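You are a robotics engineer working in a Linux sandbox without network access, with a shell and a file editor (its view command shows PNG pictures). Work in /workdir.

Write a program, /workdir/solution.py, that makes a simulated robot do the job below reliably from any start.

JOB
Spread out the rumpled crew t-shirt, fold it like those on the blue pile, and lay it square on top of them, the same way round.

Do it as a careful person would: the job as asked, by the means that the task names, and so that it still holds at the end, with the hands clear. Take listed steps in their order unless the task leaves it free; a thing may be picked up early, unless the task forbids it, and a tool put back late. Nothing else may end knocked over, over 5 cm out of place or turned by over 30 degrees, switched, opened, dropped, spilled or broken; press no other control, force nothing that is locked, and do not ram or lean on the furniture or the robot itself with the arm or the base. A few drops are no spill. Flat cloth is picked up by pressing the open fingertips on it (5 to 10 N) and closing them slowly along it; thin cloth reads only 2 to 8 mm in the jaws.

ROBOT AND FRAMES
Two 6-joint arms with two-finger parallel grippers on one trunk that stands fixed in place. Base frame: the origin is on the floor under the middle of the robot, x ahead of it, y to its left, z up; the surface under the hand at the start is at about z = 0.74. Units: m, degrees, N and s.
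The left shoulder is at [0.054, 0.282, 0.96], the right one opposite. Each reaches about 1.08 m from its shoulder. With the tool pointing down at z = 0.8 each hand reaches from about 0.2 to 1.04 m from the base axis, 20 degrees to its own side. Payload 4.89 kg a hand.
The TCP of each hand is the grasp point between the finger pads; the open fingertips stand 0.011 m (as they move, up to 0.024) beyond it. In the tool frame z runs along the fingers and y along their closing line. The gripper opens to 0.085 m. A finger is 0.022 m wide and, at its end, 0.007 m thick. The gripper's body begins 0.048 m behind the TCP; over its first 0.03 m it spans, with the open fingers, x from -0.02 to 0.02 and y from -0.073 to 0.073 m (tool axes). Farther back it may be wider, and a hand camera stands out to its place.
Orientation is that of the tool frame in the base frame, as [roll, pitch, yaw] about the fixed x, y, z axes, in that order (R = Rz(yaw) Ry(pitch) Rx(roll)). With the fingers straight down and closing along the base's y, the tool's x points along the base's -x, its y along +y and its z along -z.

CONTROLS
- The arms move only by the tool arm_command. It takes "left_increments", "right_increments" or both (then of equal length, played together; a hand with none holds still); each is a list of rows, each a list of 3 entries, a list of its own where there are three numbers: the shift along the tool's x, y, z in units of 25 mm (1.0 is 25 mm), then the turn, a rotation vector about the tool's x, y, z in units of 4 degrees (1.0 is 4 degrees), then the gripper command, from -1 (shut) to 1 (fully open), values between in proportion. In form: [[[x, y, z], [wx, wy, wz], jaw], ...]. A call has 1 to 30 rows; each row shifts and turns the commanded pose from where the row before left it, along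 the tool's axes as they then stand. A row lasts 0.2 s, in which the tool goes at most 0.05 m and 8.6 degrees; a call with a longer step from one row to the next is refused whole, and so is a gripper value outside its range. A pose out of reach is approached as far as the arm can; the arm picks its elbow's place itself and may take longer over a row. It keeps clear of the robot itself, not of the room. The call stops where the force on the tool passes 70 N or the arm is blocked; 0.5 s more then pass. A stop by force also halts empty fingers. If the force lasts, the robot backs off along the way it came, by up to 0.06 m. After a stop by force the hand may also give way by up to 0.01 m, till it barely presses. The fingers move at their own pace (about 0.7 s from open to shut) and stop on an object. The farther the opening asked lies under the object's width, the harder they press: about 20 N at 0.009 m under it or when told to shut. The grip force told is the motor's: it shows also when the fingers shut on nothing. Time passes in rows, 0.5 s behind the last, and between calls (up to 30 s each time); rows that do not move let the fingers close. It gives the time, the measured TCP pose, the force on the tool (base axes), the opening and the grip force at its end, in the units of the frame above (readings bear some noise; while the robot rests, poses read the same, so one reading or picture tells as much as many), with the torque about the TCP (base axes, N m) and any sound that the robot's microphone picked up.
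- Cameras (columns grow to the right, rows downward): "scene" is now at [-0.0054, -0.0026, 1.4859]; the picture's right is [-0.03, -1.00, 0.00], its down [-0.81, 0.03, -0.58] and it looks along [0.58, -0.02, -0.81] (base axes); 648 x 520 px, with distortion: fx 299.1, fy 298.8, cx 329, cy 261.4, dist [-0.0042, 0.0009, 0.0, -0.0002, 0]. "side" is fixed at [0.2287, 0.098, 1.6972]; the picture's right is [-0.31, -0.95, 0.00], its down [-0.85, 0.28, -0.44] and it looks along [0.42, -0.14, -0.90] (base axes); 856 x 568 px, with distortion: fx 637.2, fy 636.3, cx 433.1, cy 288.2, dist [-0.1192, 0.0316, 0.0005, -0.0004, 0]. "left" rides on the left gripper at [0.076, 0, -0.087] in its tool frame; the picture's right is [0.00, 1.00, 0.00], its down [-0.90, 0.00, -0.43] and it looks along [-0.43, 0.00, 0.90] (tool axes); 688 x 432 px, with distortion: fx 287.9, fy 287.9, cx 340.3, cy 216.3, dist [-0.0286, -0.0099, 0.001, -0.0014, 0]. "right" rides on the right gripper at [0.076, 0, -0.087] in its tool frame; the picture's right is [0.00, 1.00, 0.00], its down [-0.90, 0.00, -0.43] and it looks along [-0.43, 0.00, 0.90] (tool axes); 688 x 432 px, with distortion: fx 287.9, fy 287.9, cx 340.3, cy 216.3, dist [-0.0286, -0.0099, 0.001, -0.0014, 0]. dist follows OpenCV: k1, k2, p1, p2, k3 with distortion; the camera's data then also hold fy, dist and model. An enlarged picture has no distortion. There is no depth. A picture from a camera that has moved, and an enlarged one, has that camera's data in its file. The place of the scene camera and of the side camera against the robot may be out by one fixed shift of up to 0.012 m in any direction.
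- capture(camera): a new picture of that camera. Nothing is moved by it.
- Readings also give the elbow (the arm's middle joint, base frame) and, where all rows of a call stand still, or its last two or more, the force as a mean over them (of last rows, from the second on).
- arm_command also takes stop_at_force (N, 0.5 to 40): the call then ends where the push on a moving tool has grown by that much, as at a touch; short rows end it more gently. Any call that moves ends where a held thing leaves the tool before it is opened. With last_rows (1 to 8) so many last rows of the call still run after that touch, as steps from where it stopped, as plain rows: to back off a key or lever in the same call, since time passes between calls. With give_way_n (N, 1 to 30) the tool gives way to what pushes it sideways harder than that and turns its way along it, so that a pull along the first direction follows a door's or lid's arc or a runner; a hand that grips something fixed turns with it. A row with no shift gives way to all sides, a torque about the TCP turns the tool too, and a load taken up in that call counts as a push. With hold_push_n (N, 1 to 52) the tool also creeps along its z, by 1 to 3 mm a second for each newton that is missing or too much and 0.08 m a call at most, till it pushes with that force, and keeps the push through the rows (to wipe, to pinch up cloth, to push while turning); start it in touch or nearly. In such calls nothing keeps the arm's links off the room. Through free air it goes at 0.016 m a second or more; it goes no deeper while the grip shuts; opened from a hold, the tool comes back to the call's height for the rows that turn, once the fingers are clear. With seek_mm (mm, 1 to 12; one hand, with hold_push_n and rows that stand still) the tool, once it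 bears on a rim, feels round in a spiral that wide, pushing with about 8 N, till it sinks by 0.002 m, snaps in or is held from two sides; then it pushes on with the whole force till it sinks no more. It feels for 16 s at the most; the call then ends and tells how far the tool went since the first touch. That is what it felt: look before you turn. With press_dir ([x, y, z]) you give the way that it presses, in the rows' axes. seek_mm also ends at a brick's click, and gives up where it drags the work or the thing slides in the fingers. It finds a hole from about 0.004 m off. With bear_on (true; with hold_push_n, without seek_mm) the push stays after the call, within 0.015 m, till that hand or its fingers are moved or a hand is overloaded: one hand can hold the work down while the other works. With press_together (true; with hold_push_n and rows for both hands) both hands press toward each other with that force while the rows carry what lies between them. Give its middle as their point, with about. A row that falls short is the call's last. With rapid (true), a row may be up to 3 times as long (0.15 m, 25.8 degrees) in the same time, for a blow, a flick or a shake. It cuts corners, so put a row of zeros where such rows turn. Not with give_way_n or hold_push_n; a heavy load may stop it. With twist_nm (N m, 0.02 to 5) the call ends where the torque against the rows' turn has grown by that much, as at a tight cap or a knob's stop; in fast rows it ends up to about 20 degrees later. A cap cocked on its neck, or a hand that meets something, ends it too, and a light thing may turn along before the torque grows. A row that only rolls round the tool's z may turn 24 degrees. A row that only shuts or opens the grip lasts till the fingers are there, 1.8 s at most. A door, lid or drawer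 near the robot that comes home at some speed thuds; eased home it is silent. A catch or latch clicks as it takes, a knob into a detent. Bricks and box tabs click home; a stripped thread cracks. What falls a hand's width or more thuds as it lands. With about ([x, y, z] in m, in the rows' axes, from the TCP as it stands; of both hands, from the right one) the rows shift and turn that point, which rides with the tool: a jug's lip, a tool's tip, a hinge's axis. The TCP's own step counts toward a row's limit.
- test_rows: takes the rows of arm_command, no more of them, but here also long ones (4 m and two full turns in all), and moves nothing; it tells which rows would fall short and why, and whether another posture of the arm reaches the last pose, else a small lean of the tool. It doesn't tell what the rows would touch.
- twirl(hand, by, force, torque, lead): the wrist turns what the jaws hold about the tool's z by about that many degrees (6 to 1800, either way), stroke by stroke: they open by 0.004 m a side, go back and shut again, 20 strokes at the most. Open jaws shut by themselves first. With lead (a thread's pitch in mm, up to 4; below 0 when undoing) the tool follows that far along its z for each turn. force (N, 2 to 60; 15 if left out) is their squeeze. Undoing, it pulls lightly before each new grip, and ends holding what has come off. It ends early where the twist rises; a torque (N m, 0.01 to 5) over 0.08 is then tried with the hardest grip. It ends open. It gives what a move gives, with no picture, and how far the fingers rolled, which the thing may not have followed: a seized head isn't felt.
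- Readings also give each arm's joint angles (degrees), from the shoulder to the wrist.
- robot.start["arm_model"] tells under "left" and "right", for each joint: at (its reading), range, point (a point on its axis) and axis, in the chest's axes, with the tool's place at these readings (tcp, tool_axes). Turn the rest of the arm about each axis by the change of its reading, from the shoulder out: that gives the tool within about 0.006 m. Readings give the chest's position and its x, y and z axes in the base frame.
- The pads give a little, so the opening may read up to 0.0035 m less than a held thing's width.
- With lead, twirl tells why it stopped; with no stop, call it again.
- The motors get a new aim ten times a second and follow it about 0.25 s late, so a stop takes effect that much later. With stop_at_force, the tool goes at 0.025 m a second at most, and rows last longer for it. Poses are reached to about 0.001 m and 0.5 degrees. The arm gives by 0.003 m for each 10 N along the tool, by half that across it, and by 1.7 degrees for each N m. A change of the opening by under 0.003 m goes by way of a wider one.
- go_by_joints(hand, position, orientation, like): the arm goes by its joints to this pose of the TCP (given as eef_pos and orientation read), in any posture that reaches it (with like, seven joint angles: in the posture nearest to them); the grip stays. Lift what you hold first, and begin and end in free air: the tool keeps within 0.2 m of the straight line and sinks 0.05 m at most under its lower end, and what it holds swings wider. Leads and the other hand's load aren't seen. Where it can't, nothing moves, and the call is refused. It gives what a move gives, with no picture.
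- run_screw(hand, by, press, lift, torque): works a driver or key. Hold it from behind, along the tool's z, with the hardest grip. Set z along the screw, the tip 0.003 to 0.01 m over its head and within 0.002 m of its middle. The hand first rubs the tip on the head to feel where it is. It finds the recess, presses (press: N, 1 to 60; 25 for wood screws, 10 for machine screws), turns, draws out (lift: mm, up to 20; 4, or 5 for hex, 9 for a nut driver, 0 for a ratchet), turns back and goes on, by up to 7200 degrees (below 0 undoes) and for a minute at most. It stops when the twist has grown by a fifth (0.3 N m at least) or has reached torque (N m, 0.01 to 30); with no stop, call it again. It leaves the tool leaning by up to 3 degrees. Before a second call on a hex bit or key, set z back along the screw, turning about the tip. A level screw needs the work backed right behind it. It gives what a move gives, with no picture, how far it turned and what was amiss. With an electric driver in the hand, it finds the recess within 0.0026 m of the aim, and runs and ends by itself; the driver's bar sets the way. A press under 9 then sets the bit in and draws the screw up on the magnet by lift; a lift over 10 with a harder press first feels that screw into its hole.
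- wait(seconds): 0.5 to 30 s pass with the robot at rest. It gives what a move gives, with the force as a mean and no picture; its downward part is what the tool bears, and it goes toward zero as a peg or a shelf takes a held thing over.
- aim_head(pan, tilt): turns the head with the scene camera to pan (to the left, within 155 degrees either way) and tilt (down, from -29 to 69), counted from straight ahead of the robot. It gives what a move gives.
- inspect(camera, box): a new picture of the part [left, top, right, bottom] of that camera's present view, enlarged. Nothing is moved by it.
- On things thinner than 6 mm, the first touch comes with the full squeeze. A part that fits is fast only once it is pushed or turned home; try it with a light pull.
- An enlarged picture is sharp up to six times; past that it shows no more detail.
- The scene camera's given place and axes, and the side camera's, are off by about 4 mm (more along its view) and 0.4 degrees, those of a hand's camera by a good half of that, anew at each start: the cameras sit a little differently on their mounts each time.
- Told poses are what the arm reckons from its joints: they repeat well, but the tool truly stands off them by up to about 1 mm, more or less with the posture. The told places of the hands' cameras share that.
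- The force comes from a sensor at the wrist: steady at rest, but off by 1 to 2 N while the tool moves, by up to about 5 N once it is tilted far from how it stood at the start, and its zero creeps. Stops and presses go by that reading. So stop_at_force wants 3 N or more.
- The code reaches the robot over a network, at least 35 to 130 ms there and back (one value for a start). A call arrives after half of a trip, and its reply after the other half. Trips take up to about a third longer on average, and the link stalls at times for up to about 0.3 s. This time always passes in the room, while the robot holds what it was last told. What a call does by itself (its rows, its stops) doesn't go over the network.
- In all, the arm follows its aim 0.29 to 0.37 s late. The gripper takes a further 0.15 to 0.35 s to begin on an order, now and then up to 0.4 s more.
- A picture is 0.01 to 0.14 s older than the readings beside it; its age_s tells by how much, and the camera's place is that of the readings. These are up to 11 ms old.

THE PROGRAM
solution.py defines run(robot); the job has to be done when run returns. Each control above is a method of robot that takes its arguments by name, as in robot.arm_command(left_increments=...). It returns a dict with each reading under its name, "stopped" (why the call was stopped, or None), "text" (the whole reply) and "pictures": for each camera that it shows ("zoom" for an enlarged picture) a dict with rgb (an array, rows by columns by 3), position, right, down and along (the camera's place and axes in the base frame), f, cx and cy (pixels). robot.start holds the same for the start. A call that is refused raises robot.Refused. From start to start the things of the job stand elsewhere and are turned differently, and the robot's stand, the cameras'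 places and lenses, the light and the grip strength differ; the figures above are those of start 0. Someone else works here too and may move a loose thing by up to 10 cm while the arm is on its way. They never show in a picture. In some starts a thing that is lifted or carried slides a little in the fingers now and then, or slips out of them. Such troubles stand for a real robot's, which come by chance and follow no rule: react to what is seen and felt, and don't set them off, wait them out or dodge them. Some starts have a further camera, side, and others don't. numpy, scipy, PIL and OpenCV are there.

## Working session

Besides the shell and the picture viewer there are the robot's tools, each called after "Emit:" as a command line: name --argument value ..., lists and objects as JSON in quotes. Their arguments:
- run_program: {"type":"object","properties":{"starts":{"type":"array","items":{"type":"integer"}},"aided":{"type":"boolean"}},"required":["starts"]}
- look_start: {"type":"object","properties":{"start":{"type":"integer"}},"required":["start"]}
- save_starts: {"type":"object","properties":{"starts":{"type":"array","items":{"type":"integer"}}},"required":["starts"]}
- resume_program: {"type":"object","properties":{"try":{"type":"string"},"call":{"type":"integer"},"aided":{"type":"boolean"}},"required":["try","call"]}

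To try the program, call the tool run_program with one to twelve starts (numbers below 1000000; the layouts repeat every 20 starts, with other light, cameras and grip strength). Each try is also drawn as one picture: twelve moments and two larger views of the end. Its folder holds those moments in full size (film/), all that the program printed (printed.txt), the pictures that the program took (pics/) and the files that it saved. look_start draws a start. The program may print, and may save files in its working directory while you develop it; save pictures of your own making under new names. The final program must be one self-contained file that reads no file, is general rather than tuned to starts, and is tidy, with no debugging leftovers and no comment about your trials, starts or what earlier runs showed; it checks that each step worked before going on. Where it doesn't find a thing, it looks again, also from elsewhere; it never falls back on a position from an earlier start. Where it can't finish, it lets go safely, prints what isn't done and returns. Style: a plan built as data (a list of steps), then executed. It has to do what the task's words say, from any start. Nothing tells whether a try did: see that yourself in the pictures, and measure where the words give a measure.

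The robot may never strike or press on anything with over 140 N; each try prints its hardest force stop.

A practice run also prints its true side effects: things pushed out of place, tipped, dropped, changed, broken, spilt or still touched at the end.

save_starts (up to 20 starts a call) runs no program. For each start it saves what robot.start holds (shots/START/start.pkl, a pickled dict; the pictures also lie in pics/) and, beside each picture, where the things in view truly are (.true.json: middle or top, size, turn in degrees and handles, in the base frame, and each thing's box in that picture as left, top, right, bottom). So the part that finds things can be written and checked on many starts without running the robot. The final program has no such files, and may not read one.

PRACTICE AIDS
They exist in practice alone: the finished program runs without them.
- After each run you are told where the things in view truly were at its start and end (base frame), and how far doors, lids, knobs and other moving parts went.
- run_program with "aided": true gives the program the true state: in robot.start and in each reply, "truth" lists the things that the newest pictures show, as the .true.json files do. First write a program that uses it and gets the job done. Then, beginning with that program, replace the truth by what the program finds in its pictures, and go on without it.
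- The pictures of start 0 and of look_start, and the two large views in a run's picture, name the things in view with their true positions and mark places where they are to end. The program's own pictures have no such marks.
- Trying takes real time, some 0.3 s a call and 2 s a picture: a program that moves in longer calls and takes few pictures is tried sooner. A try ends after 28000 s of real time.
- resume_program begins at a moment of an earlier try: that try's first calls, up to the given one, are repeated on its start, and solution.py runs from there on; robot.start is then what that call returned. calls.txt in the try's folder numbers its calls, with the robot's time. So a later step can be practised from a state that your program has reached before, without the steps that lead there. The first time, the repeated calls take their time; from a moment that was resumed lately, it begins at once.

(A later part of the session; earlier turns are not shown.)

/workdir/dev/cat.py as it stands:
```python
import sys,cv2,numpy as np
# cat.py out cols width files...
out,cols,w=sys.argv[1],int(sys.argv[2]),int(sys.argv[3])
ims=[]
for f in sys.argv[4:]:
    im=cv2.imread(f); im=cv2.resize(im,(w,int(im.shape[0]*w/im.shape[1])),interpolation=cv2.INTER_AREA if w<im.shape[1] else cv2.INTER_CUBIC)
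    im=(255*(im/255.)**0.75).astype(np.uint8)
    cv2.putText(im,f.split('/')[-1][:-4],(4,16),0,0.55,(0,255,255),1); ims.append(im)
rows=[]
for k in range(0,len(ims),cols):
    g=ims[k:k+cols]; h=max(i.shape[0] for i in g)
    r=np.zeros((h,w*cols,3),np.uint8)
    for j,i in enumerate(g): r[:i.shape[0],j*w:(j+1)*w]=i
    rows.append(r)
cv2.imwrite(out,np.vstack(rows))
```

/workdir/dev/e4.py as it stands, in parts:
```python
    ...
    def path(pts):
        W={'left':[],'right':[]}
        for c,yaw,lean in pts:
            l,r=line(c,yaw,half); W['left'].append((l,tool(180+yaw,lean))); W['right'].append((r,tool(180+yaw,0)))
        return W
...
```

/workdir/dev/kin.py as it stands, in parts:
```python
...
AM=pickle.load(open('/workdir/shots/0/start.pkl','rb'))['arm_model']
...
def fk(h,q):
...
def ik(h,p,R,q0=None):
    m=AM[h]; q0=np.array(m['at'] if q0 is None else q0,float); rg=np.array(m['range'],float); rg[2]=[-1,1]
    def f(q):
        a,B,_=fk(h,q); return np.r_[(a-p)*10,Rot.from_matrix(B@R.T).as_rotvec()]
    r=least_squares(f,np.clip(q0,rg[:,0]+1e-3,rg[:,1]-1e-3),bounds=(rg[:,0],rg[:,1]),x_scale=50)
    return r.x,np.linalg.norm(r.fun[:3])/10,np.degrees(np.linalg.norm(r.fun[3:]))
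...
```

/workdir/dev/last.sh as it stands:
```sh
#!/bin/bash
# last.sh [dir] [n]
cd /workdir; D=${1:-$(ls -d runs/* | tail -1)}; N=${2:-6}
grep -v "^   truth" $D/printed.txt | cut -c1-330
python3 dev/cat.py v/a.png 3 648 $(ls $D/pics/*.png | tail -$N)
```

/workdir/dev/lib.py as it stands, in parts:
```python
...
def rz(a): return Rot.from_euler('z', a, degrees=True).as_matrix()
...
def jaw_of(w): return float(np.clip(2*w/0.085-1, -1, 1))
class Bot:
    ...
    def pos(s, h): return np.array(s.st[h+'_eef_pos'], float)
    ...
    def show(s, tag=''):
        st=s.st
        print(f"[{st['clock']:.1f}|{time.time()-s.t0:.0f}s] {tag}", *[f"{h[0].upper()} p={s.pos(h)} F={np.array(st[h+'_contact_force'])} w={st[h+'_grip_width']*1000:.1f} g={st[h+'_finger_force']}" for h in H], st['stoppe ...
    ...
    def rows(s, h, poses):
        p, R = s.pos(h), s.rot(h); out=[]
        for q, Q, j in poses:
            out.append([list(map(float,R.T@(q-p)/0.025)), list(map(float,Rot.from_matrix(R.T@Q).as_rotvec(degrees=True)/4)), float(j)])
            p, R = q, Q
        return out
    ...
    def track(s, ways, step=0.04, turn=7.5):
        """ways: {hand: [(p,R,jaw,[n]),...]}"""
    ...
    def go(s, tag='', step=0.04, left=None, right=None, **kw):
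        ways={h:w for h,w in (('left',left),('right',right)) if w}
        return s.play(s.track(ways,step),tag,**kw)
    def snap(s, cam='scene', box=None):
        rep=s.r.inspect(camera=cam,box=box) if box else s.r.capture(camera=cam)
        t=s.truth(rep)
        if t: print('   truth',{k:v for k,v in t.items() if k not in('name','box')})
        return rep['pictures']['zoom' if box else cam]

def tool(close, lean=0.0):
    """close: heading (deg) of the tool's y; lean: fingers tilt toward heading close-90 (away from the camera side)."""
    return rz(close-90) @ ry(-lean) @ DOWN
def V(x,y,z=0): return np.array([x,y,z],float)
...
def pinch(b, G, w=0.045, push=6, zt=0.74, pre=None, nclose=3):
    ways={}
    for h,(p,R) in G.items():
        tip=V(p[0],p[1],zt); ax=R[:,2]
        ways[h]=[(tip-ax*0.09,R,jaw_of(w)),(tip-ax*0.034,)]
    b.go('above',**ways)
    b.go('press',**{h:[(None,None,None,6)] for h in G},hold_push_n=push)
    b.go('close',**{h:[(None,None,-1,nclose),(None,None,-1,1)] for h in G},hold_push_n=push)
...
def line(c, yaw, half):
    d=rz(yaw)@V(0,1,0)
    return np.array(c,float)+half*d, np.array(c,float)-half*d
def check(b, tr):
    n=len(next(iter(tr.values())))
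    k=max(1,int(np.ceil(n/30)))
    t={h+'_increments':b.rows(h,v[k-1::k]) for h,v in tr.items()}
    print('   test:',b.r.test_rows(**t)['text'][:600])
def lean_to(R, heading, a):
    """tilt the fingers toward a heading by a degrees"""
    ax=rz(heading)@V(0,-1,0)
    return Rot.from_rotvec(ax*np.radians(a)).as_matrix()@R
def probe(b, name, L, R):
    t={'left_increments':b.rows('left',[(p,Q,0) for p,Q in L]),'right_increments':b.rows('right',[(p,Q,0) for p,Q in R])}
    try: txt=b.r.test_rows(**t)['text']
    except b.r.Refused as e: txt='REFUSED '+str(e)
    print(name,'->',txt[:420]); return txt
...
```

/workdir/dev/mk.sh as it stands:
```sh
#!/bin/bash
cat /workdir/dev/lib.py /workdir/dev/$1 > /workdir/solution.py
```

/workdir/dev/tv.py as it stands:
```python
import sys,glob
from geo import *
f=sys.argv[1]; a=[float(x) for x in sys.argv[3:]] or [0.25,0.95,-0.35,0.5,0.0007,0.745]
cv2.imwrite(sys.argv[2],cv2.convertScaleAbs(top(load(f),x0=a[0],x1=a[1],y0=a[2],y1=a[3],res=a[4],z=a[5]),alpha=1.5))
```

View /workdir/start0/pics/000_scene.png

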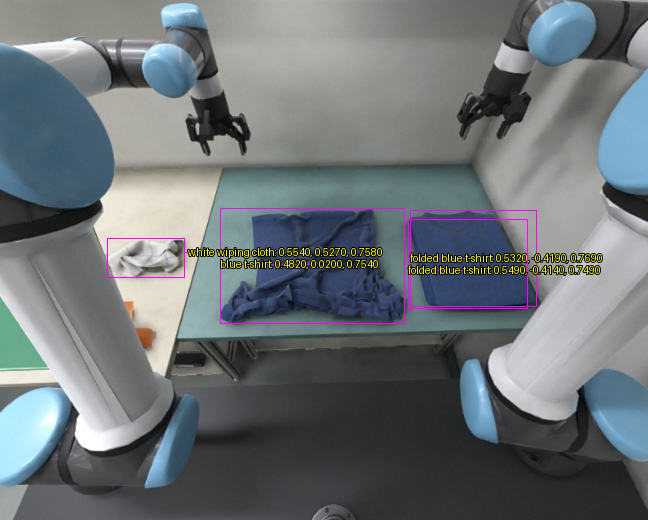

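View /workdir/v/a.png

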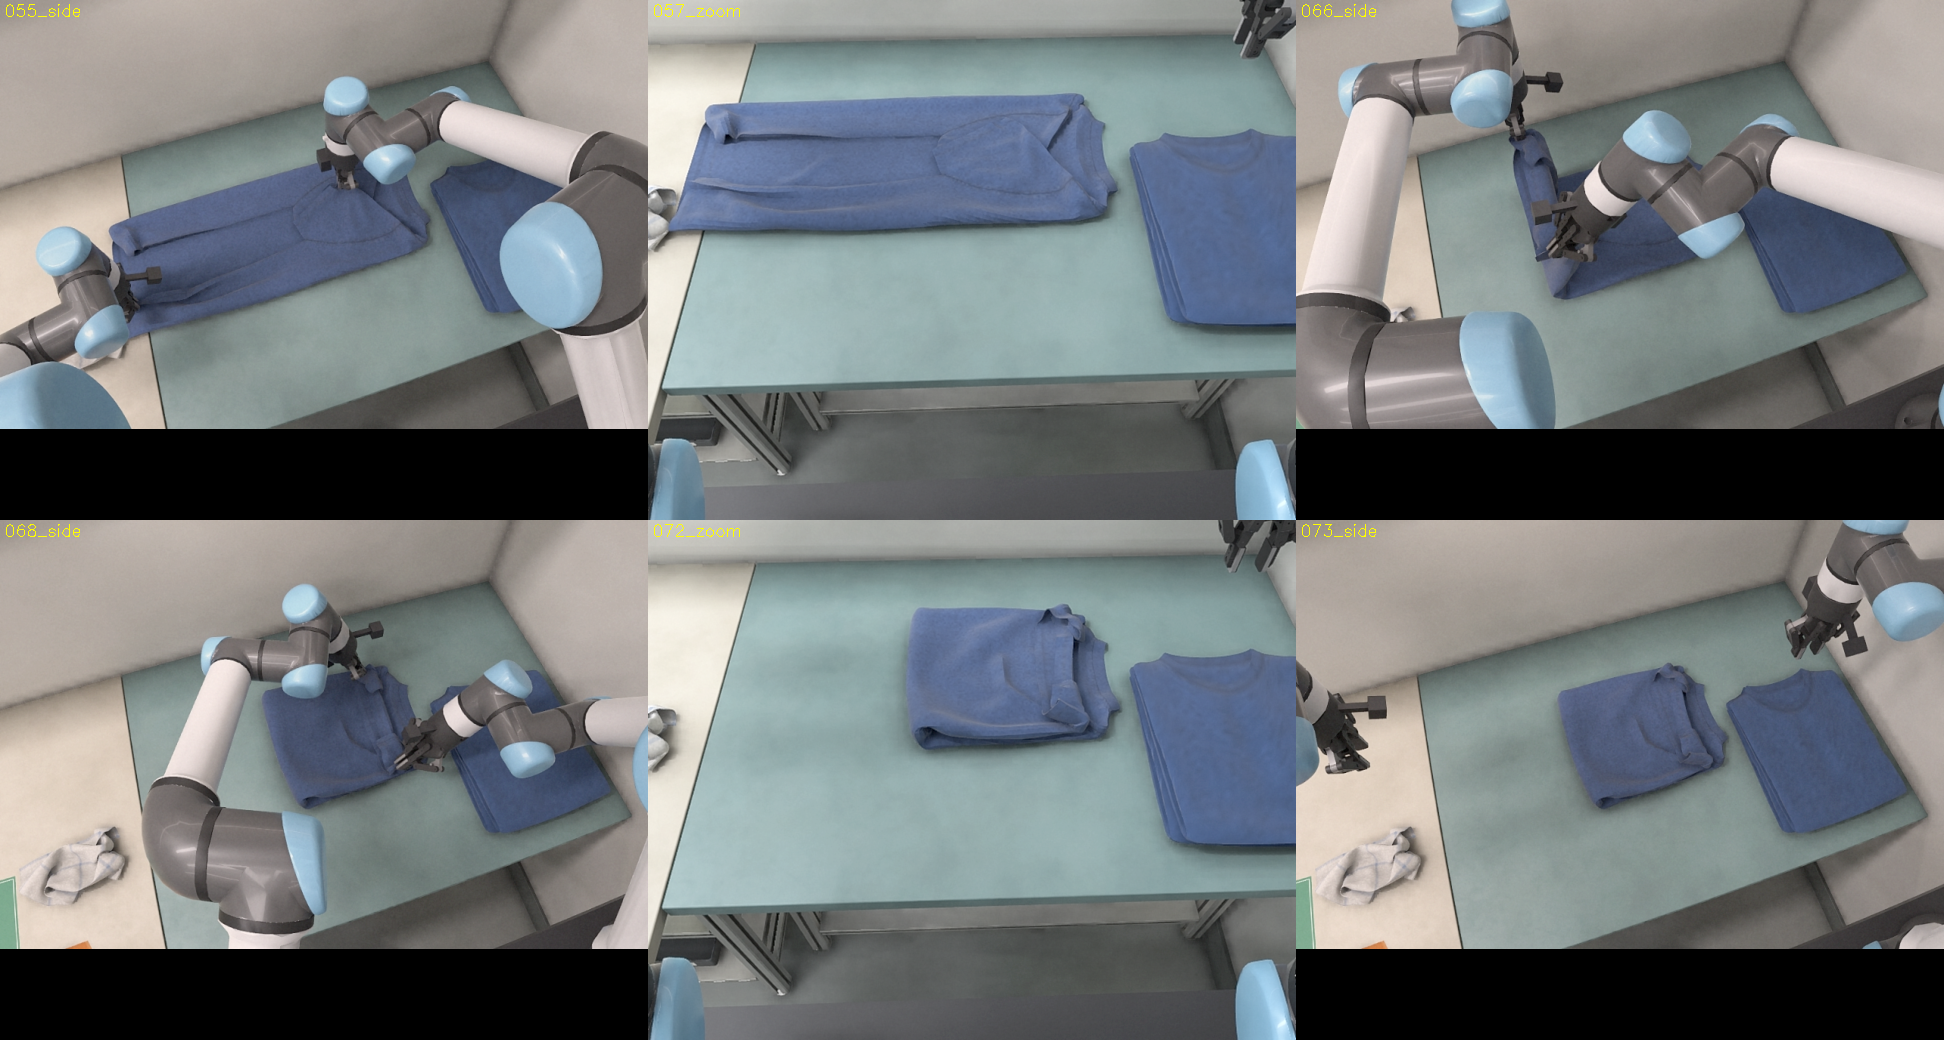

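```bash
cd /workdir/dev; cat > /tmp/k1.py <<'E'
import sys; sys.path.insert(0,'/workdir/dev')
from kin import *; from lib import *
print(AM['left']['range'], AM['right']['range'])
def best(h,p,R):
    r=[]
    for q0 in ([-45,60,0,30,60,90,-90],[-45,60,0,30,0,60,90],[-10,30,0,80,100,90,-90],[-10,30,0,80,100,90,90]):
        q,e,a=ik(h,np.array(p),R,q0); r.append((round(e*1000+a*3),q.round()))
    return min(r,key=lambda t:t[0])
for dx in (0,0.05,0.1,0.15,0.2):
  for al,be in ((35,0),(35,30),(35,50),(35,70),(45,45),(45,70),(45,90)):
    R=lean_to(tool(180,-al),0,be)
    e,q=best('left',[0.71+dx,-0.30,1.15],R)
    e2,q2=best('right',[0.71+dx,-0.54,1.15],R)
    print(dx,al,be,e,q,'| R',e2,q2,fk('right',q2)[2][4:7,1].round(2))
E
python3 /tmp/k1.py; python3 tv.py ../runs/008_start0/pics/072_zoom.png ../v/b.png 0.3 1.0 -0.45 0.3 0.001 0.76; tail -3 ../runs/008_start0/printed.txt
```

```text
[[-170.0, 170.0], [-95.0, 112.0], [0.0, 0.0], [2.0, 164.0], [-66.0, 273.0], [-170.0, 170.0], [-175.0, 175.0]] [[-170.0, 170.0], [-95.0, 112.0], [0.0, 0.0], [2.0, 164.0], [-66.0, 273.0], [-170.0, 170.0], [-175.0, 175.0]]
0 35 0 21 [ 33.  65.  -1.   2.  94.  60. 131.] | R 0 [ -10.   20.   -1.   73.  100.  124. -102.] [-0.51 -0.38 -0.46]
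0 35 30 0 [ 37.  50.  -1.  37. 131.  78. 122.] | R 0 [ -12.   11.    1.   96.  143.  118. -102.] [-0.51 -0.38 -0.46]
0 35 50 0 [ 39.  47.  -1.  51. 156.  87. 114.] | R 0 [-13.  10.   1. 108. 172. 114. -99.] [-0.51 -0.38 -0.45]
0 35 70 0 [ 41.  50.  -1.  56. 180.  94. 103.] | R 0 [-14.  15.  -1. 114. 202. 111. -95.] [-0.51 -0.39 -0.45]
0 45 45 0 [ 36.  47.  -1.  52. 158.  74. 116.] | R 0 [ -9.  14.   1. 103. 168. 128. -98.] [-0.48 -0.36 -0.44]
0 45 70 0 [ 38.  50.  -1.  58. 184.  81. 102.] | R 0 [-10.  19.   1. 110. 202. 126. -94.] [-0.49 -0.36 -0.44]
0 45 90 0 [ 38.  50.  -1.  38.  -2. -83. -90.] | R 0 [-10.  27.  -1. 110. 227. 125. -90.] [-0.49 -0.37 -0.44]
0.05 35 0 50 [ 31.  67.  -1.   2. 104.  59. 134.] | R 0 [  -9.   27.    1.   63.   97.  124. -102.] [-0.5  -0.38 -0.45]
0.05 35 30 0 [ 35.  60.  -1.  18. 121.  76. 121.] | R 0 [ -11.   17.    1.   88.  141.  119. -101.] [-0.51 -0.38 -0.46]
0.05 35 50 0 [ 37.  54.  -1.  39. 151.  85. 113.] | R 0 [-12.  17.  -1.  99. 170. 115. -99.] [-0.51 -0.39 -0.46]
0.05 35 70 0 [ 39.  56.  -1.  46. 175.  92. 102.] | R 0 [-13.  21.  -1. 106. 199. 113. -95.] [-0.52 -0.39 -0.46]
0.05 45 45 0 [ 34.  54.   1.  40. 152.  72. 114.] | R 0 [ -8.  20.   1.  95. 165. 129. -98.] [-0.48 -0.36 -0.44]
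0.05 45 70 0 [ 35.  56.   1.  47. 179.  79. 102.] | R 0 [ -9.  25.  -1. 101. 199. 127. -94.] [-0.49 -0.37 -0.44]
0.05 45 90 0 [ 36.  59.   1.  20. -11. -81. -90.] | R 0 [ -9.  32.   1. 101. 223. 126. -90.] [-0.49 -0.37 -0.44]
0.1 35 0 83 [ 29.  70.   1.   2. 115.  59. 137.] | R 0 [  -9.   36.    1.   49.   91.  125. -101.] [-0.51 -0.39 -0.46]
0.1 35 30 25 [ 33.  70.  -1.   2. 121.  75. 121.] | R 0 [ -10.   24.    1.   78.  138.  119. -100.] [-0.51 -0.38 -0.46]
0.1 35 50 0 [ 35.  64.  -1.  20. 142.  84. 112.] | R 0 [-11.  23.   1.  91. 167. 116. -98.] [-0.51 -0.39 -0.46]
0.1 35 70 0 [ 36.  63.   1.  31. 168.  90. 102.] | R 0 [-12.  27.   1.  97. 196. 114. -94.] [-0.52 -0.4  -0.46]
0.1 45 45 0 [ 32.  64.   1.  21. 143.  70. 113.] | R 0 [ -8.  26.  -1.  86. 162. 129. -97.] [-0.49 -0.36 -0.44]
0.1 45 70 0 [ 33.  63.   1.  33. 172.  77. 101.] | R 0 [ -8.  31.  -1.  92. 195. 127. -93.] [-0.49 -0.36 -0.44]
0.1 45 90 0 [ 34.  70.  -1.  29. 188.  79.  90.] | R 0 [ -8.  38.  -1.  91. 219. 127. -90.] [-0.49 -0.37 -0.44]
0.15 35 0 122 [ 28.  72.  -1.   2. 126.  61. 140.] | R 0 [  -8.   46.   -1.   31.   83.  125. -100.] [-0.51 -0.38 -0.45]
0.15 35 30 66 [ 31.  73.   1.   2. 132.  74. 122.] | R 0 [ -9.  31.   1.  68. 134. 120. -99.] [-0.51 -0.38 -0.45]
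0.15 35 50 30 [ 33.  75.   1.   2. 140.  81. 111.] | R 0 [-10.  29.  -1.  81. 164. 117. -97.] [-0.51 -0.39 -0.46]
0.15 35 70 8 [ 34.  78.  -1.   2. 154.  87. 101.] | R 0 [-11.  33.  -1.  87. 192. 115. -94.] [-0.52 -0.4  -0.46]
0.15 45 45 31 [ 30.  75.  -1.   2. 141.  71. 115.] | R 0 [ -7.  33.  -1.  75. 158. 130. -96.] [-0.49 -0.36 -0.44]
0.15 45 70 5 [ 32.  78.  -1.   2. 156.  76. 101.] | R 0 [ -7.  36.  -1.  82. 191. 128. -93.] [-0.49 -0.36 -0.43]
0.15 45 90 17 [ 32.  82.  -1.   2. 171.  78.  89.] | R 0 [ -8.  43.   1.  81. 214. 127. -90.] [-0.5  -0.37 -0.44]
0.2 35 0 167 [ 27.  74.  -1.   2. 134.  65. 142.] | R 10 [  -8.   62.    1.    2.   73.  125. -101.] [-0.51 -0.39 -0.46]
0.2 35 30 112 [ 30.  75.  -1.   2. 141.  75. 123.] | R 0 [ -9.  39.  -1.  55. 129. 120. -99.] [-0.52 -0.39 -0.46]
0.2 35 50 77 [ 31.  77.  -1.   2. 148.  79. 112.] | R 0 [-10.  36.   1.  70. 159. 118. -97.] [-0.52 -0.4  -0.47]
0.2 35 70 50 [ 31.  79.   1.   2. 156.  83. 101.] | R 0 [-10.  39.   1.  77. 187. 116. -94.] [-0.52 -0.4  -0.46]
0.2 45 45 80 [ 29.  77.  -1.   2. 148.  73. 116.] | R 0 [ -7.  40.   1.  64. 153. 130. -96.] [-0.49 -0.37 -0.45]
0.2 45 70 49 [ 30.  79.  -1.   2. 157.  77. 101.] | R 0 [ -7.  43.  -1.  71. 186. 128. -93.] [-0.49 -0.37 -0.44]
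0.2 45 90 66 [ 30.  81.   1.   2. 165.  78.  88.] | R 0 [ -7.  49.   1.  69. 208. 128. -90.] [-0.49 -0.37 -0.44]
[109.8|227s] park L p=[0.658 0.421 1.019] F=[-0.6 -0.5  0.2] w=30.3 g=0.0 R p=[ 0.621 -0.361  1.021] F=[-0.4  0.   0.3] w=30.0 g=0.0 
   truth {'centre': [0.678, -0.066, 0.752], 'corners': [[0.539, 0.07, 0.776], [0.55, -0.216, 0.751], [0.813, -0.217, 0.752], [0.823, 0.075, 0.747]], 'top_z': 0.808, 'own_corners': [[0.625, -0.143, 0.768], [0.726, -0.196, 0.775], [0.621, -0.104, 0.745], [0.746, -0.105, 0.749]], 'lies_open': 0.26, 'neck': [0.677, -0.243, 0.742]}
   truth {'centre': [0.678, -0.066, 0.752], 'corners': [[0.539, 0.07, 0.776], [0.55, -0.216, 0.751], [0.813, -0.217, 0.752], [0.823, 0.075, 0.747]], 'top_z': 0.808, 'own_corners': [[0.625, -0.143, 0.768], [0.726, -0.196, 0.775], [0.621, -0.104, 0.745], [0.746, -0.105, 0.749]], 'lies_open': 0.26, 'neck': [0.677, -0.243, 0.742]}
```

View /workdir/v/b.png

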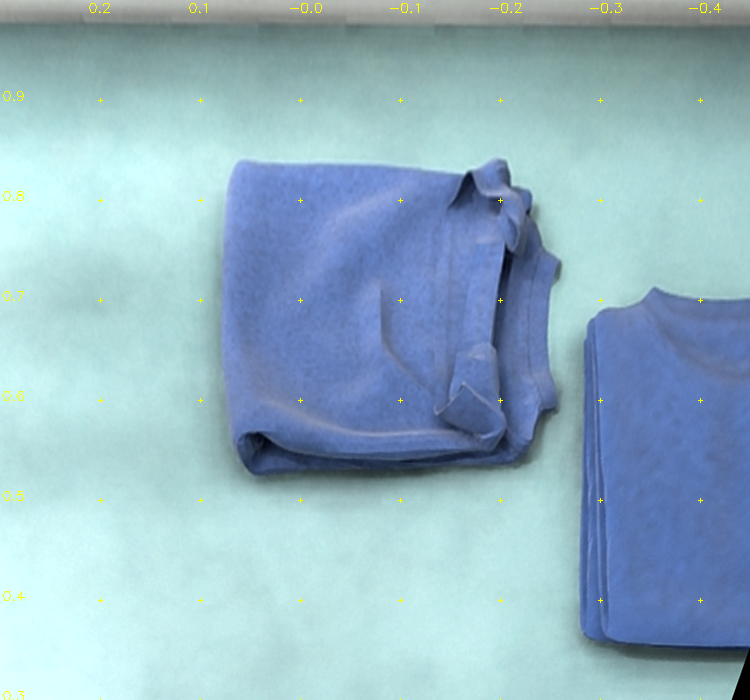

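```bash
cd /workdir/dev; cat > e7.py <<'E'
def run(robot):
    b=Bot(robot); b.show('start')
    def TL(yaw,be): return lean_to(tool(90+yaw,20),90+yaw,be)
    def TR(yaw,be): return lean_to(tool(270+yaw,-30),90+yaw,be)
    b.go('pre',left=[(V(0.6,0.3,0.95),tool(90,10)),(V(0.5,0.15,0.9),TL(0,0))],right=[(V(0.7,-0.25,0.95),tool(180,0)),(V(0.78,0.0,0.9),TR(0,0))])
    pinch(b,{'left':(V(0.563,0.062),TL(0,0)),'right':(V(0.795,0.066),TR(0,0))},w=0.06,nclose=1)
    b.snap('left'); b.snap('side')
    half=np.linalg.norm(b.pos('left')-b.pos('right'))/2
    def path(pts):
        W={'left':[],'right':[]}
        for c,yaw,bl,br in pts:
            l,r=line(c,90+yaw,half); W['left'].append((l,TL(yaw,bl))); W['right'].append((r,TR(yaw,br)))
        return W
    W=path([(V(0.68,0.02,0.86),0,0,0),(V(0.66,-0.08,1.02),0,0,0),(V(0.62,-0.14,1.16),-15,5,5)])
    b.go('lift',**W,step=0.03); b.snap('side'); b.snap('scene')
    W=path([(V(0.6,-0.25,1.18),-50,20,15),(V(0.62,-0.38,1.18),-90,45,25),(V(0.70,-0.419,1.17),-90,55,30)])
    check(b,b.track(W))
    b.go('turn',**W,step=0.025); b.snap('side'); b.snap('scene')
    W=path([(V(0.70,-0.419,1.12),-90,55,30),(V(0.67,-0.419,1.07),-90,50,30),(V(0.41,-0.419,0.84),-90,35,20),(V(0.375,-0.419,0.81),-90,35,20)])
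    check(b,b.track(W))
    b.go('lay',**W,step=0.025); b.snap('side')
    b.go('open',**{h:[(None,None,jaw_of(.035),1),(b.pos(h)+[-0.035,0,0.02],),(b.pos(h)+[-0.035,0,0.12],)] for h in H})
    b.go('park',left=[(V(0.5,0.0,0.95),tool(45,0)),(V(0.6,0.2,1.0),tool(90,0))],right=[(V(0.45,-0.4,1.0),tool(180,0)),(V(0.7,-0.2,1.1),tool(90,0))])
    b.snap('scene',[370,170,570,330]); b.snap('side')
E
./mk.sh e7.py
```

```text
(no output)
```

Emit:
resume_program --try "008_start0" --call 54 --aided true

```text
start 0: the program crashed; ended at 118 s after 3 calls; force stops 0; side effects: none; picture: runs/009_start0/film.png
truly, at the start (base frame, m): blue t-shirt middle [0.482, 0.02, 0.754], its own corners (two of the hem, then the upper outer ends) [[0.736, -0.156, 0.746], [0.694, 0.237, 0.741], [0.343, 0.274, 0.746], [0.363, -0.187, 0.745]], the middle of its top edge [0.363, 0.033, 0.776], 44% lying open; folded blue t-shirt middle [0.532, -0.419, 0.769], turned -89.0 degrees; folded blue t-shirt middle [0.549, -0.414, 0.749], turned -91.0 degrees; white wiping cloth middle [0.554, 0.527, 0.758], its own corners [[0.595, 0.443, 0.741], [0.518, 0.48, 0.741], [0.507, 0.527, 0.741], [0.59, 0.657, 0.741]], 30% lying open
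truly, at the end (base frame, m): blue t-shirt middle [0.678, -0.066, 0.752], its own corners (two of the hem, then the upper outer ends) [[0.625, -0.143, 0.768], [0.726, -0.196, 0.775], [0.621, -0.104, 0.745], [0.746, -0.105, 0.749]], the middle of its top edge [0.677, -0.243, 0.742], 26% lying open
[109.9|0s] start L p=[0.659 0.421 1.019] F=[-0.7 -0.8 -0.1] w=30.3 g=0.0 R p=[ 0.62 -0.36  1.02] F=[-0.3  0.  -0.1] w=30.0 g=0.2 
[115.9|4s] pre L p=[0.5   0.15  0.899] F=[-0.8  0.9  0.3] w=30.3 g=0.2 R p=[0.779 0.    0.901] F=[-1.2  0.6  0.1] w=30.0 g=0.1 
[117.8|6s] above L p=[0.532 0.062 0.826] F=[-1.2  0.7  0.3] w=60.3 g=0.0 R p=[0.753 0.061 0.825] F=[-0.5  0.4 -0.6] w=60.3 g=0.1  !!right row 3 (row 3: the arm would meet the other arm; short by 0.009 m and 0.0 degrees)
   truth {'centre': [0.678, -0.066, 0.752], 'corners': [[0.539, 0.07, 0.776], [0.55, -0.216, 0.751], [0.813, -0.217, 0.752], [0.823, 0.075, 0.747]], 'top_z': 0.808, 'own_corners': [[0.625, -0.143, 0.768], [0.726, -0.196, 0.775], [0.621, -0.104, 0.745], [0.746, -0.105, 0.749]], 'lies_open': 0.26, 'neck': [0.677, -0.243, 0.742]}
Traceback (most recent call last):
  File "solution.py", line 113, in run
    pinch(b,{'left':(V(0.563,0.062),TL(0,0)),'right':(V(0.795,0.066),TR(0,0))},w=0.06,nclose=1)
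    ~~~~~^^^^^^^^^^^^^^^^^^^^^^^^^^^^^^^^^^^^^^^^^^^^^^^^^^^^^^^^^^^^^^^^^^^^^^^^^^^^^^^^^^^^^^
  File "solution.py", line 79, in pinch
    b.go('above',**ways)
    ~~~~^^^^^^^^^^^^^^^^
  File "solution.py", line 62, in go
    return s.play(s.track(ways,step),tag,**kw)
           ~~~~~~^^^^^^^^^^^^^^^^^^^^^^^^^^^^^
  File "solution.py", line 40, in play
    s.snap('side'); raise SystemError('short')
                    ^^^^^^^^^^^^^^^^^^^^^^^^^^
SystemError: short
```

```bash
cd /workdir/dev; cat > e8.py <<'E'
def run(robot):
    b=Bot(robot); b.show('start')
    def TL(al,be): return lean_to(tool(90,al),-90,be)
    def TR(al,be): return lean_to(tool(270,-al),-90,be)
    for (xl,xr) in ((0.563,0.795),(0.555,0.805)):
      for al in (10,20,30,35):
        for ar in (15,25,30):
          for bl,br in ((0,0),(15,0),(15,10)):
            L=[(V(0.5,0.2,0.9),TL(al,bl)),(V(xl,0.062,0.764),TL(al,bl))]
            R=[(V(0.75,-0.25,0.95),tool(180,0)),(V(xr,0.066,0.764),TR(ar,br))]
            t={'left_increments':b.rows('left',[(p,Q,0) for p,Q in L]),'right_increments':b.rows('right',[(p,Q,0) for p,Q in R])}
            rep=b.r.test_rows(**t); txt=rep['text']
            print(xl,al,ar,bl,br,'OK' if 'every row' in txt else txt[:150].replace('\n',' '))
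    print(rep.keys())
E
./mk.sh e8.py
```

```text
(no output)
```

Emit:
resume_program --try "008_start0" --call 54 --aided true

```text
start 0: the program ran to its end; ended at 113 s after 72 calls; force stops 0; side effects: none; picture: runs/010_start0/film.png
truly, at the start (base frame, m): blue t-shirt middle [0.482, 0.02, 0.754], its own corners (two of the hem, then the upper outer ends) [[0.736, -0.156, 0.746], [0.694, 0.237, 0.741], [0.343, 0.274, 0.746], [0.363, -0.187, 0.745]], the middle of its top edge [0.363, 0.033, 0.776], 44% lying open; folded blue t-shirt middle [0.532, -0.419, 0.769], turned -89.0 degrees; folded blue t-shirt middle [0.549, -0.414, 0.749], turned -91.0 degrees; white wiping cloth middle [0.554, 0.527, 0.758], its own corners [[0.595, 0.443, 0.741], [0.518, 0.48, 0.741], [0.507, 0.527, 0.741], [0.59, 0.657, 0.741]], 30% lying open
truly, at the end (base frame, m): blue t-shirt middle [0.678, -0.066, 0.752], its own corners (two of the hem, then the upper outer ends) [[0.625, -0.143, 0.768], [0.726, -0.196, 0.775], [0.621, -0.104, 0.745], [0.746, -0.105, 0.749]], the middle of its top edge [0.677, -0.243, 0.742], 26% lying open; folded blue t-shirt middle [0.532, -0.419, 0.769], turned -89.0 degrees; folded blue t-shirt middle [0.549, -0.414, 0.749], turned -91.0 degrees; white wiping cloth middle [0.555, 0.528, 0.758], its own corners [[0.595, 0.443, 0.741], [0.521, 0.478, 0.741], [0.507, 0.527, 0.741], [0.59, 0.659, 0.741]], 29% lying open
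[109.9|0s] start L p=[0.659 0.421 1.019] F=[-0.7 -0.8 -0.1] w=30.3 g=0.0 R p=[ 0.62 -0.36  1.02] F=[-0.3  0.  -0.1] w=30.0 g=0.2 
0.563 10 15 0 0 OK
0.563 10 15 15 0 OK
0.563 10 15 15 10 OK
0.563 10 25 0 0 right hand would fall short: row 2 (row 2: the arm would meet the other arm; short by 0.011 m and 3.0 degrees; another posture of the arm reaches the 
0.563 10 25 15 0 OK
0.563 10 25 15 10 OK
0.563 10 30 0 0 left hand would fall short: row 2 (row 2: the arm would meet the other arm; short by 0.016 m and 0.0 degrees; another posture of the arm reaches the l
0.563 10 30 15 0 OK
0.563 10 30 15 10 right hand would fall short: row 2 (row 2: the arm would meet the other arm; short by 0.01 m and 3.0 degrees; another posture of the arm reaches the l
0.563 20 15 0 0 OK
0.563 20 15 15 0 OK
0.563 20 15 15 10 OK
0.563 20 25 0 0 OK
0.563 20 25 15 0 OK
0.563 20 25 15 10 OK
0.563 20 30 0 0 left hand would fall short: row 2 (row 2: the arm would meet the other arm; short by 0.005 m and 0.0 degrees; another posture of the arm reaches the l
0.563 20 30 15 0 OK
0.563 20 30 15 10 OK
0.563 30 15 0 0 OK
0.563 30 15 15 0 OK
0.563 30 15 15 10 OK
0.563 30 25 0 0 OK
0.563 30 25 15 0 OK
0.563 30 25 15 10 OK
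0.563 30 30 0 0 OK
0.563 30 30 15 0 OK
0.563 30 30 15 10 OK
0.563 35 15 0 0 OK
0.563 35 15 15 0 OK
0.563 35 15 15 10 OK
0.563 35 25 0 0 OK
0.563 35 25 15 0 OK
0.563 35 25 15 10 OK
0.563 35 30 0 0 OK
0.563 35 30 15 0 OK
0.563 35 30 15 10 OK
0.555 10 15 0 0 OK
0.555 10 15 15 0 OK
0.555 10 15 15 10 OK
0.555 10 25 0 0 OK
0.555 10 25 15 0 OK
0.555 10 25 15 10 OK
0.555 10 30 0 0 OK
0.555 10 30 15 0 OK
0.555 10 30 15 10 OK
0.555 20 15 0 0 OK
0.555 20 15 15 0 OK
0.555 20 15 15 10 OK
0.555 20 25 0 0 OK
0.555 20 25 15 0 OK
0.555 20 25 15 10 OK
0.555 20 30 0 0 OK
0.555 20 30 15 0 OK
0.555 20 30 15 10 OK
0.555 30 15 0 0 OK
0.555 30 15 15 0 OK
0.555 30 15 15 10 OK
0.555 30 25 0 0 OK
0.555 30 25 15 0 OK
0.555 30 25 15 10 OK
0.555 30 30 0 0 OK
0.555 30 30 15 0 OK
0.555 30 30 15 10 OK
0.555 35 15 0 0 OK
0.555 35 15 15 0 OK
0.555 35 15 15 10 OK
0.555 35 25 0 0 OK
0.555 35 25 15 0 OK
0.555 35 25 15 10 OK
0.555 35 30 0 0 OK
0.555 35 30 15 0 OK
0.555 35 30 15 10 OK
dict_keys(['stopped', 'text', 'every row is in reach', 'truth', 'pictures'])
```

```bash
cd /workdir/dev; sed -i 's/tool(270+yaw,-30)/tool(270+yaw,-28)/; s/lean_to(tool(90+yaw,20),90+yaw,be)/lean_to(tool(90+yaw,20),-90+yaw+0,be) if False else lean_to(tool(90+yaw,20),-90-yaw*1.0+0,be)/' e7.py; python3 - <<'E'
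s=open('/workdir/dev/e7.py').read()
import re
lines=s.split('\n')
lines[2]="    def TL(yaw,be): return rz(yaw)@lean_to(tool(90,20),-90,be)"
lines[3]="    def TR(yaw,be): return rz(yaw)@lean_to(tool(270,-28),-90,be)"
s='\n'.join(lines)
s=s.replace("TL(0,0)","TL(0,15)").replace("TR(0,0)","TR(0,3)").replace("V(0.563,0.062)","V(0.56,0.062)").replace("V(0.795,0.066)","V(0.80,0.066)")
s=s.replace("(V(0.68,0.02,0.86),0,0,0),(V(0.66,-0.08,1.02),0,0,0),(V(0.62,-0.14,1.16),-15,5,5)","(V(0.68,0.02,0.86),0,15,3),(V(0.66,-0.08,1.02),0,15,3),(V(0.62,-0.14,1.16),-15,15,3)")
open('/workdir/dev/e7.py','w').write(s)
E
python3 - <<'E'
import sys; sys.path.insert(0,'/workdir/dev')
from lib import *
print(lean_to(tool(90,0),-90,30)[:,2], (rz(-90)@lean_to(tool(90,20),-90,30))[:,2], (rz(-90)@lean_to(tool(270,-28),-90,30))[:,2])
E
cat e7.py
```

```text
[ 0.    -0.5   -0.866] [-0.47  -0.342 -0.814] [-0.441 -0.469 -0.765]
def run(robot):
    b=Bot(robot); b.show('start')
    def TL(yaw,be): return rz(yaw)@lean_to(tool(90,20),-90,be)
    def TR(yaw,be): return rz(yaw)@lean_to(tool(270,-28),-90,be)
    b.go('pre',left=[(V(0.6,0.3,0.95),tool(90,10)),(V(0.5,0.15,0.9),TL(0,15))],right=[(V(0.7,-0.25,0.95),tool(180,0)),(V(0.78,0.0,0.9),TR(0,3))])
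    pinch(b,{'left':(V(0.56,0.062),TL(0,15)),'right':(V(0.80,0.066),TR(0,3))},w=0.06,nclose=1)
    b.snap('left'); b.snap('side')
    half=np.linalg.norm(b.pos('left')-b.pos('right'))/2
    def path(pts):
        W={'left':[],'right':[]}
        for c,yaw,bl,br in pts:
            l,r=line(c,90+yaw,half); W['left'].append((l,TL(yaw,bl))); W['right'].append((r,TR(yaw,br)))
        return W
    W=path([(V(0.68,0.02,0.86),0,15,3),(V(0.66,-0.08,1.02),0,15,3),(V(0.62,-0.14,1.16),-15,15,3)])
    b.go('lift',**W,step=0.03); b.snap('side'); b.snap('scene')
    W=path([(V(0.6,-0.25,1.18),-50,20,15),(V(0.62,-0.38,1.18),-90,45,25),(V(0.70,-0.419,1.17),-90,55,30)])
    check(b,b.track(W))
    b.go('turn',**W,step=0.025); b.snap('side'); b.snap('scene')
    W=path([(V(0.70,-0.419,1.12),-90,55,30),(V(0.67,-0.419,1.07),-90,50,30),(V(0.41,-0.419,0.84),-90,35,20),(V(0.375,-0.419,0.81),-90,35,20)])
    check(b,b.track(W))
    b.go('lay',**W,step=0.025); b.snap('side')
    b.go('open',**{h:[(None,None,jaw_of(.035),1),(b.pos(h)+[-0.035,0,0.02],),(b.pos(h)+[-0.035,0,0.12],)] for h in H})
    b.go('park',left=[(V(0.5,0.0,0.95),tool(45,0)),(V(0.6,0.2,1.0),tool(90,0))],right=[(V(0.45,-0.4,1.0),tool(180,0)),(V(0.7,-0.2,1.1),tool(90,0))])
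    b.snap('scene',[370,170,570,330]); b.snap('side')
```

```bash
cd /workdir/dev; sed -i 's/(V(0.66,-0.08,1.02),0,15,3),(V(0.62,-0.14,1.16),-15,15,3)/(V(0.66,-0.08,1.02),0,12,3),(V(0.62,-0.14,1.16),-15,5,0)/; s/-50,20,15)/-50,-15,-10)/; s/-90,45,25)/-90,-45,-25)/; s/-90,55,30)/-90,-55,-30)/g; s/-90,50,30)/-90,-50,-30)/; s/-90,35,20)/-90,-35,-20)/g' e7.py; ./mk.sh e7.py; grep "W=path" e7.py
```

```text
    W=path([(V(0.68,0.02,0.86),0,15,3),(V(0.66,-0.08,1.02),0,12,3),(V(0.62,-0.14,1.16),-15,5,0)])
    W=path([(V(0.6,-0.25,1.18),-50,-15,-10),(V(0.62,-0.38,1.18),-90,-45,-25),(V(0.70,-0.419,1.17),-90,-55,-30)])
    W=path([(V(0.70,-0.419,1.12),-90,-55,-30),(V(0.67,-0.419,1.07),-90,-50,-30),(V(0.41,-0.419,0.84),-90,-35,-20),(V(0.375,-0.419,0.81),-90,-35,-20)])
```

Emit:
resume_program --try "008_start0" --call 54 --aided true

```text
start 0: the program crashed; ended at 136 s after 16 calls; force stops 0; side effects: crew tee is still touched; picture: runs/011_start0/film.png
truly, at the start (base frame, m): blue t-shirt middle [0.482, 0.02, 0.754], its own corners (two of the hem, then the upper outer ends) [[0.736, -0.156, 0.746], [0.694, 0.237, 0.741], [0.343, 0.274, 0.746], [0.363, -0.187, 0.745]], the middle of its top edge [0.363, 0.033, 0.776], 44% lying open; folded blue t-shirt middle [0.532, -0.419, 0.769], turned -89.0 degrees; folded blue t-shirt middle [0.549, -0.414, 0.749], turned -91.0 degrees; white wiping cloth middle [0.554, 0.527, 0.758], its own corners [[0.595, 0.443, 0.741], [0.518, 0.48, 0.741], [0.507, 0.527, 0.741], [0.59, 0.657, 0.741]], 30% lying open
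truly, at the end (base frame, m): blue t-shirt middle [0.532, -0.433, 0.794], its own corners (two of the hem, then the upper outer ends) [[0.691, -0.335, 0.782], [0.68, -0.533, 0.781], [0.588, -0.417, 0.801], [0.591, -0.459, 0.785]], the middle of its top edge [0.717, -0.422, 0.782], 28% lying open; folded blue t-shirt middle [0.532, -0.419, 0.769], turned -89.0 degrees; folded blue t-shirt middle [0.549, -0.414, 0.749], turned -91.0 degrees
rners': [[0.492, -0.196, 0.846], [0.735, -0.248, 0.838], [0.762, -0.16, 1.085], [0.504, -0.102, 1.07]], 'top_z': 1.166, 'own_corners': [[0.55, -0.15, 0.836], [0.7, -0.192, 0.831], [0.584, -0.129, 0.956], [0.674, -0.166, 0.943]], 'lies_open': 0.07, 'neck': [0.617, -0.14, 0.814]}
   test: every row is in reach
[131.2|164s] turn L p=[ 0.7   -0.3    1.172] F=[-1.5  2.3 -1.1] w=6.9 g=16.5 R p=[ 0.701 -0.538  1.171] F=[ 0.4  0.8 -1.4] w=8.1 g=17.4 
   truth {'centre': [0.726, -0.429, 1.023], 'corners': [[0.676, -0.565, 0.889], [0.742, -0.561, 1.078], [0.747, -0.285, 0.924], [0.693, -0.288, 0.907]], 'top_z': 1.178, 'own_corners': [[0.73, -0.352, 0.853], [0.716, -0.51, 0.848], [0.724, -0.393, 0.967], [0.724, -0.454, 0.959]], 'lies_open': 0.07, 'neck': [0.756, -0.409, 0.841]}
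   truth {'centre': [0.724, -0.429, 1.023], 'corners': [[0.662, -0.556, 0.852], [0.737, -0.565, 1.092], [0.752, -0.295, 1.04], [0.688, -0.287, 0.908]], 'top_z': 1.178, 'own_corners': [[0.723, -0.352, 0.853], [0.71, -0.51, 0.848], [0.722, -0.394, 0.967], [0.719, -0.454, 0.959]], 'lies_open': 0.07, 'neck': [0.747, -0.408, 0.84]}
   test: right hand would fall short: row 14, 15 (row 14: the arm would meet the robot's body; short by 0.016 m and 0.0 degrees; another posture of the arm reaches the last pose)
[136.3|221s] lay L p=[ 0.395 -0.3    0.824] F=[ 0.4  1.2 -0.2] w=7.2 g=17.1 R p=[ 0.404 -0.536  0.836] F=[ 0.8  0.  -0.1] w=8.1 g=17.8  !!right row 21 (row 21: the arm would meet the robot's body; short by 0.016 m and 0.0 degrees)
   truth {'centre': [0.532, -0.433, 0.795], 'corners': [[0.398, -0.292, 0.821], [0.403, -0.571, 0.833], [0.689, -0.57, 0.783], [0.688, -0.291, 0.801]], 'top_z': 0.841, 'own_corners': [[0.691, -0.335, 0.782], [0.68, -0.533, 0.781], [0.588, -0.417, 0.801], [0.591, -0.459, 0.785]], 'lies_open': 0.28, 'neck': [0.717, -0.422, 0.782]}
Traceback (most recent call last):
  File "solution.py", line 128, in run
    b.go('lay',**W,step=0.025); b.snap('side')
    ~~~~^^^^^^^^^^^^^^^^^^^^^^
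  File "solution.py", line 62, in go
    return s.play(s.track(ways,step),tag,**kw)
           ~~~~~~^^^^^^^^^^^^^^^^^^^^^^^^^^^^^
  File "solution.py", line 40, in play
    s.snap('side'); raise SystemError('short')
                    ^^^^^^^^^^^^^^^^^^^^^^^^^^
SystemError: short
```

```bash
cd /workdir; dev/last.sh runs/011_start0 7
```

```text
[109.9|0s] start L p=[0.659 0.421 1.019] F=[-0.7 -0.8 -0.1] w=30.3 g=0.0 R p=[ 0.62 -0.36  1.02] F=[-0.3  0.  -0.1] w=30.0 g=0.2 
[115.9|4s] pre L p=[0.501 0.15  0.899] F=[-0.7  1.1 -0.5] w=30.3 g=0.2 R p=[0.779 0.001 0.9  ] F=[-1.   0.5  0.2] w=30.0 g=0.1 
[117.6|12s] above L p=[0.548 0.069 0.771] F=[-0.9  0.9  0.1] w=60.3 g=0.2 R p=[0.784 0.068 0.77 ] F=[-0.8  0.3  0.5] w=60.3 g=0.6 
[119.5|27s] press L p=[0.549 0.069 0.77 ] F=[-3.   2.3  4.5] w=61.2 g=0.9 R p=[0.787 0.068 0.767] F=[-2.5  0.5  3.9] w=61.2 g=0.8 
[122.3|59s] close L p=[0.55  0.069 0.769] F=[-1.  -0.2  4.5] w=8.1 g=19.0 R p=[0.787 0.068 0.773] F=[0.6 0.4 9.3] w=9.3 g=19.6 
[126.5|111s] lift L p=[ 0.506 -0.111  1.157] F=[-0.4  0.4 -1.2] w=7.2 g=17.4 R p=[ 0.735 -0.173  1.153] F=[-0.5  0.6 -1.5] w=8.1 g=17.3 
   test: every row is in reach
[131.2|164s] turn L p=[ 0.7   -0.3    1.172] F=[-1.5  2.3 -1.1] w=6.9 g=16.5 R p=[ 0.701 -0.538  1.171] F=[ 0.4  0.8 -1.4] w=8.1 g=17.4 
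   test: right hand would fall short: row 14, 15 (row 14: the arm would meet the robot's body; short by 0.016 m and 0.0 degrees; another posture of the arm reaches the last pose)
[136.3|221s] lay L p=[ 0.395 -0.3    0.824] F=[ 0.4  1.2 -0.2] w=7.2 g=17.1 R p=[ 0.404 -0.536  0.836] F=[ 0.8  0.  -0.1] w=8.1 g=17.8  !!right row 21 (row 21: the arm would meet the robot's body; short by 0.016 m and 0.0 degrees)
Traceback (most recent call last):
  File "solution.py", line 128, in run
    b.go('lay',**W,step=0.025); b.snap('side')
    ~~~~^^^^^^^^^^^^^^^^^^^^^^
  File "solution.py", line 62, in go
    return s.play(s.track(ways,step),tag,**kw)
           ~~~~~~^^^^^^^^^^^^^^^^^^^^^^^^^^^^^
  File "solution.py", line 40, in play
    s.snap('side'); raise SystemError('short')
                    ^^^^^^^^^^^^^^^^^^^^^^^^^^
SystemError: short
```

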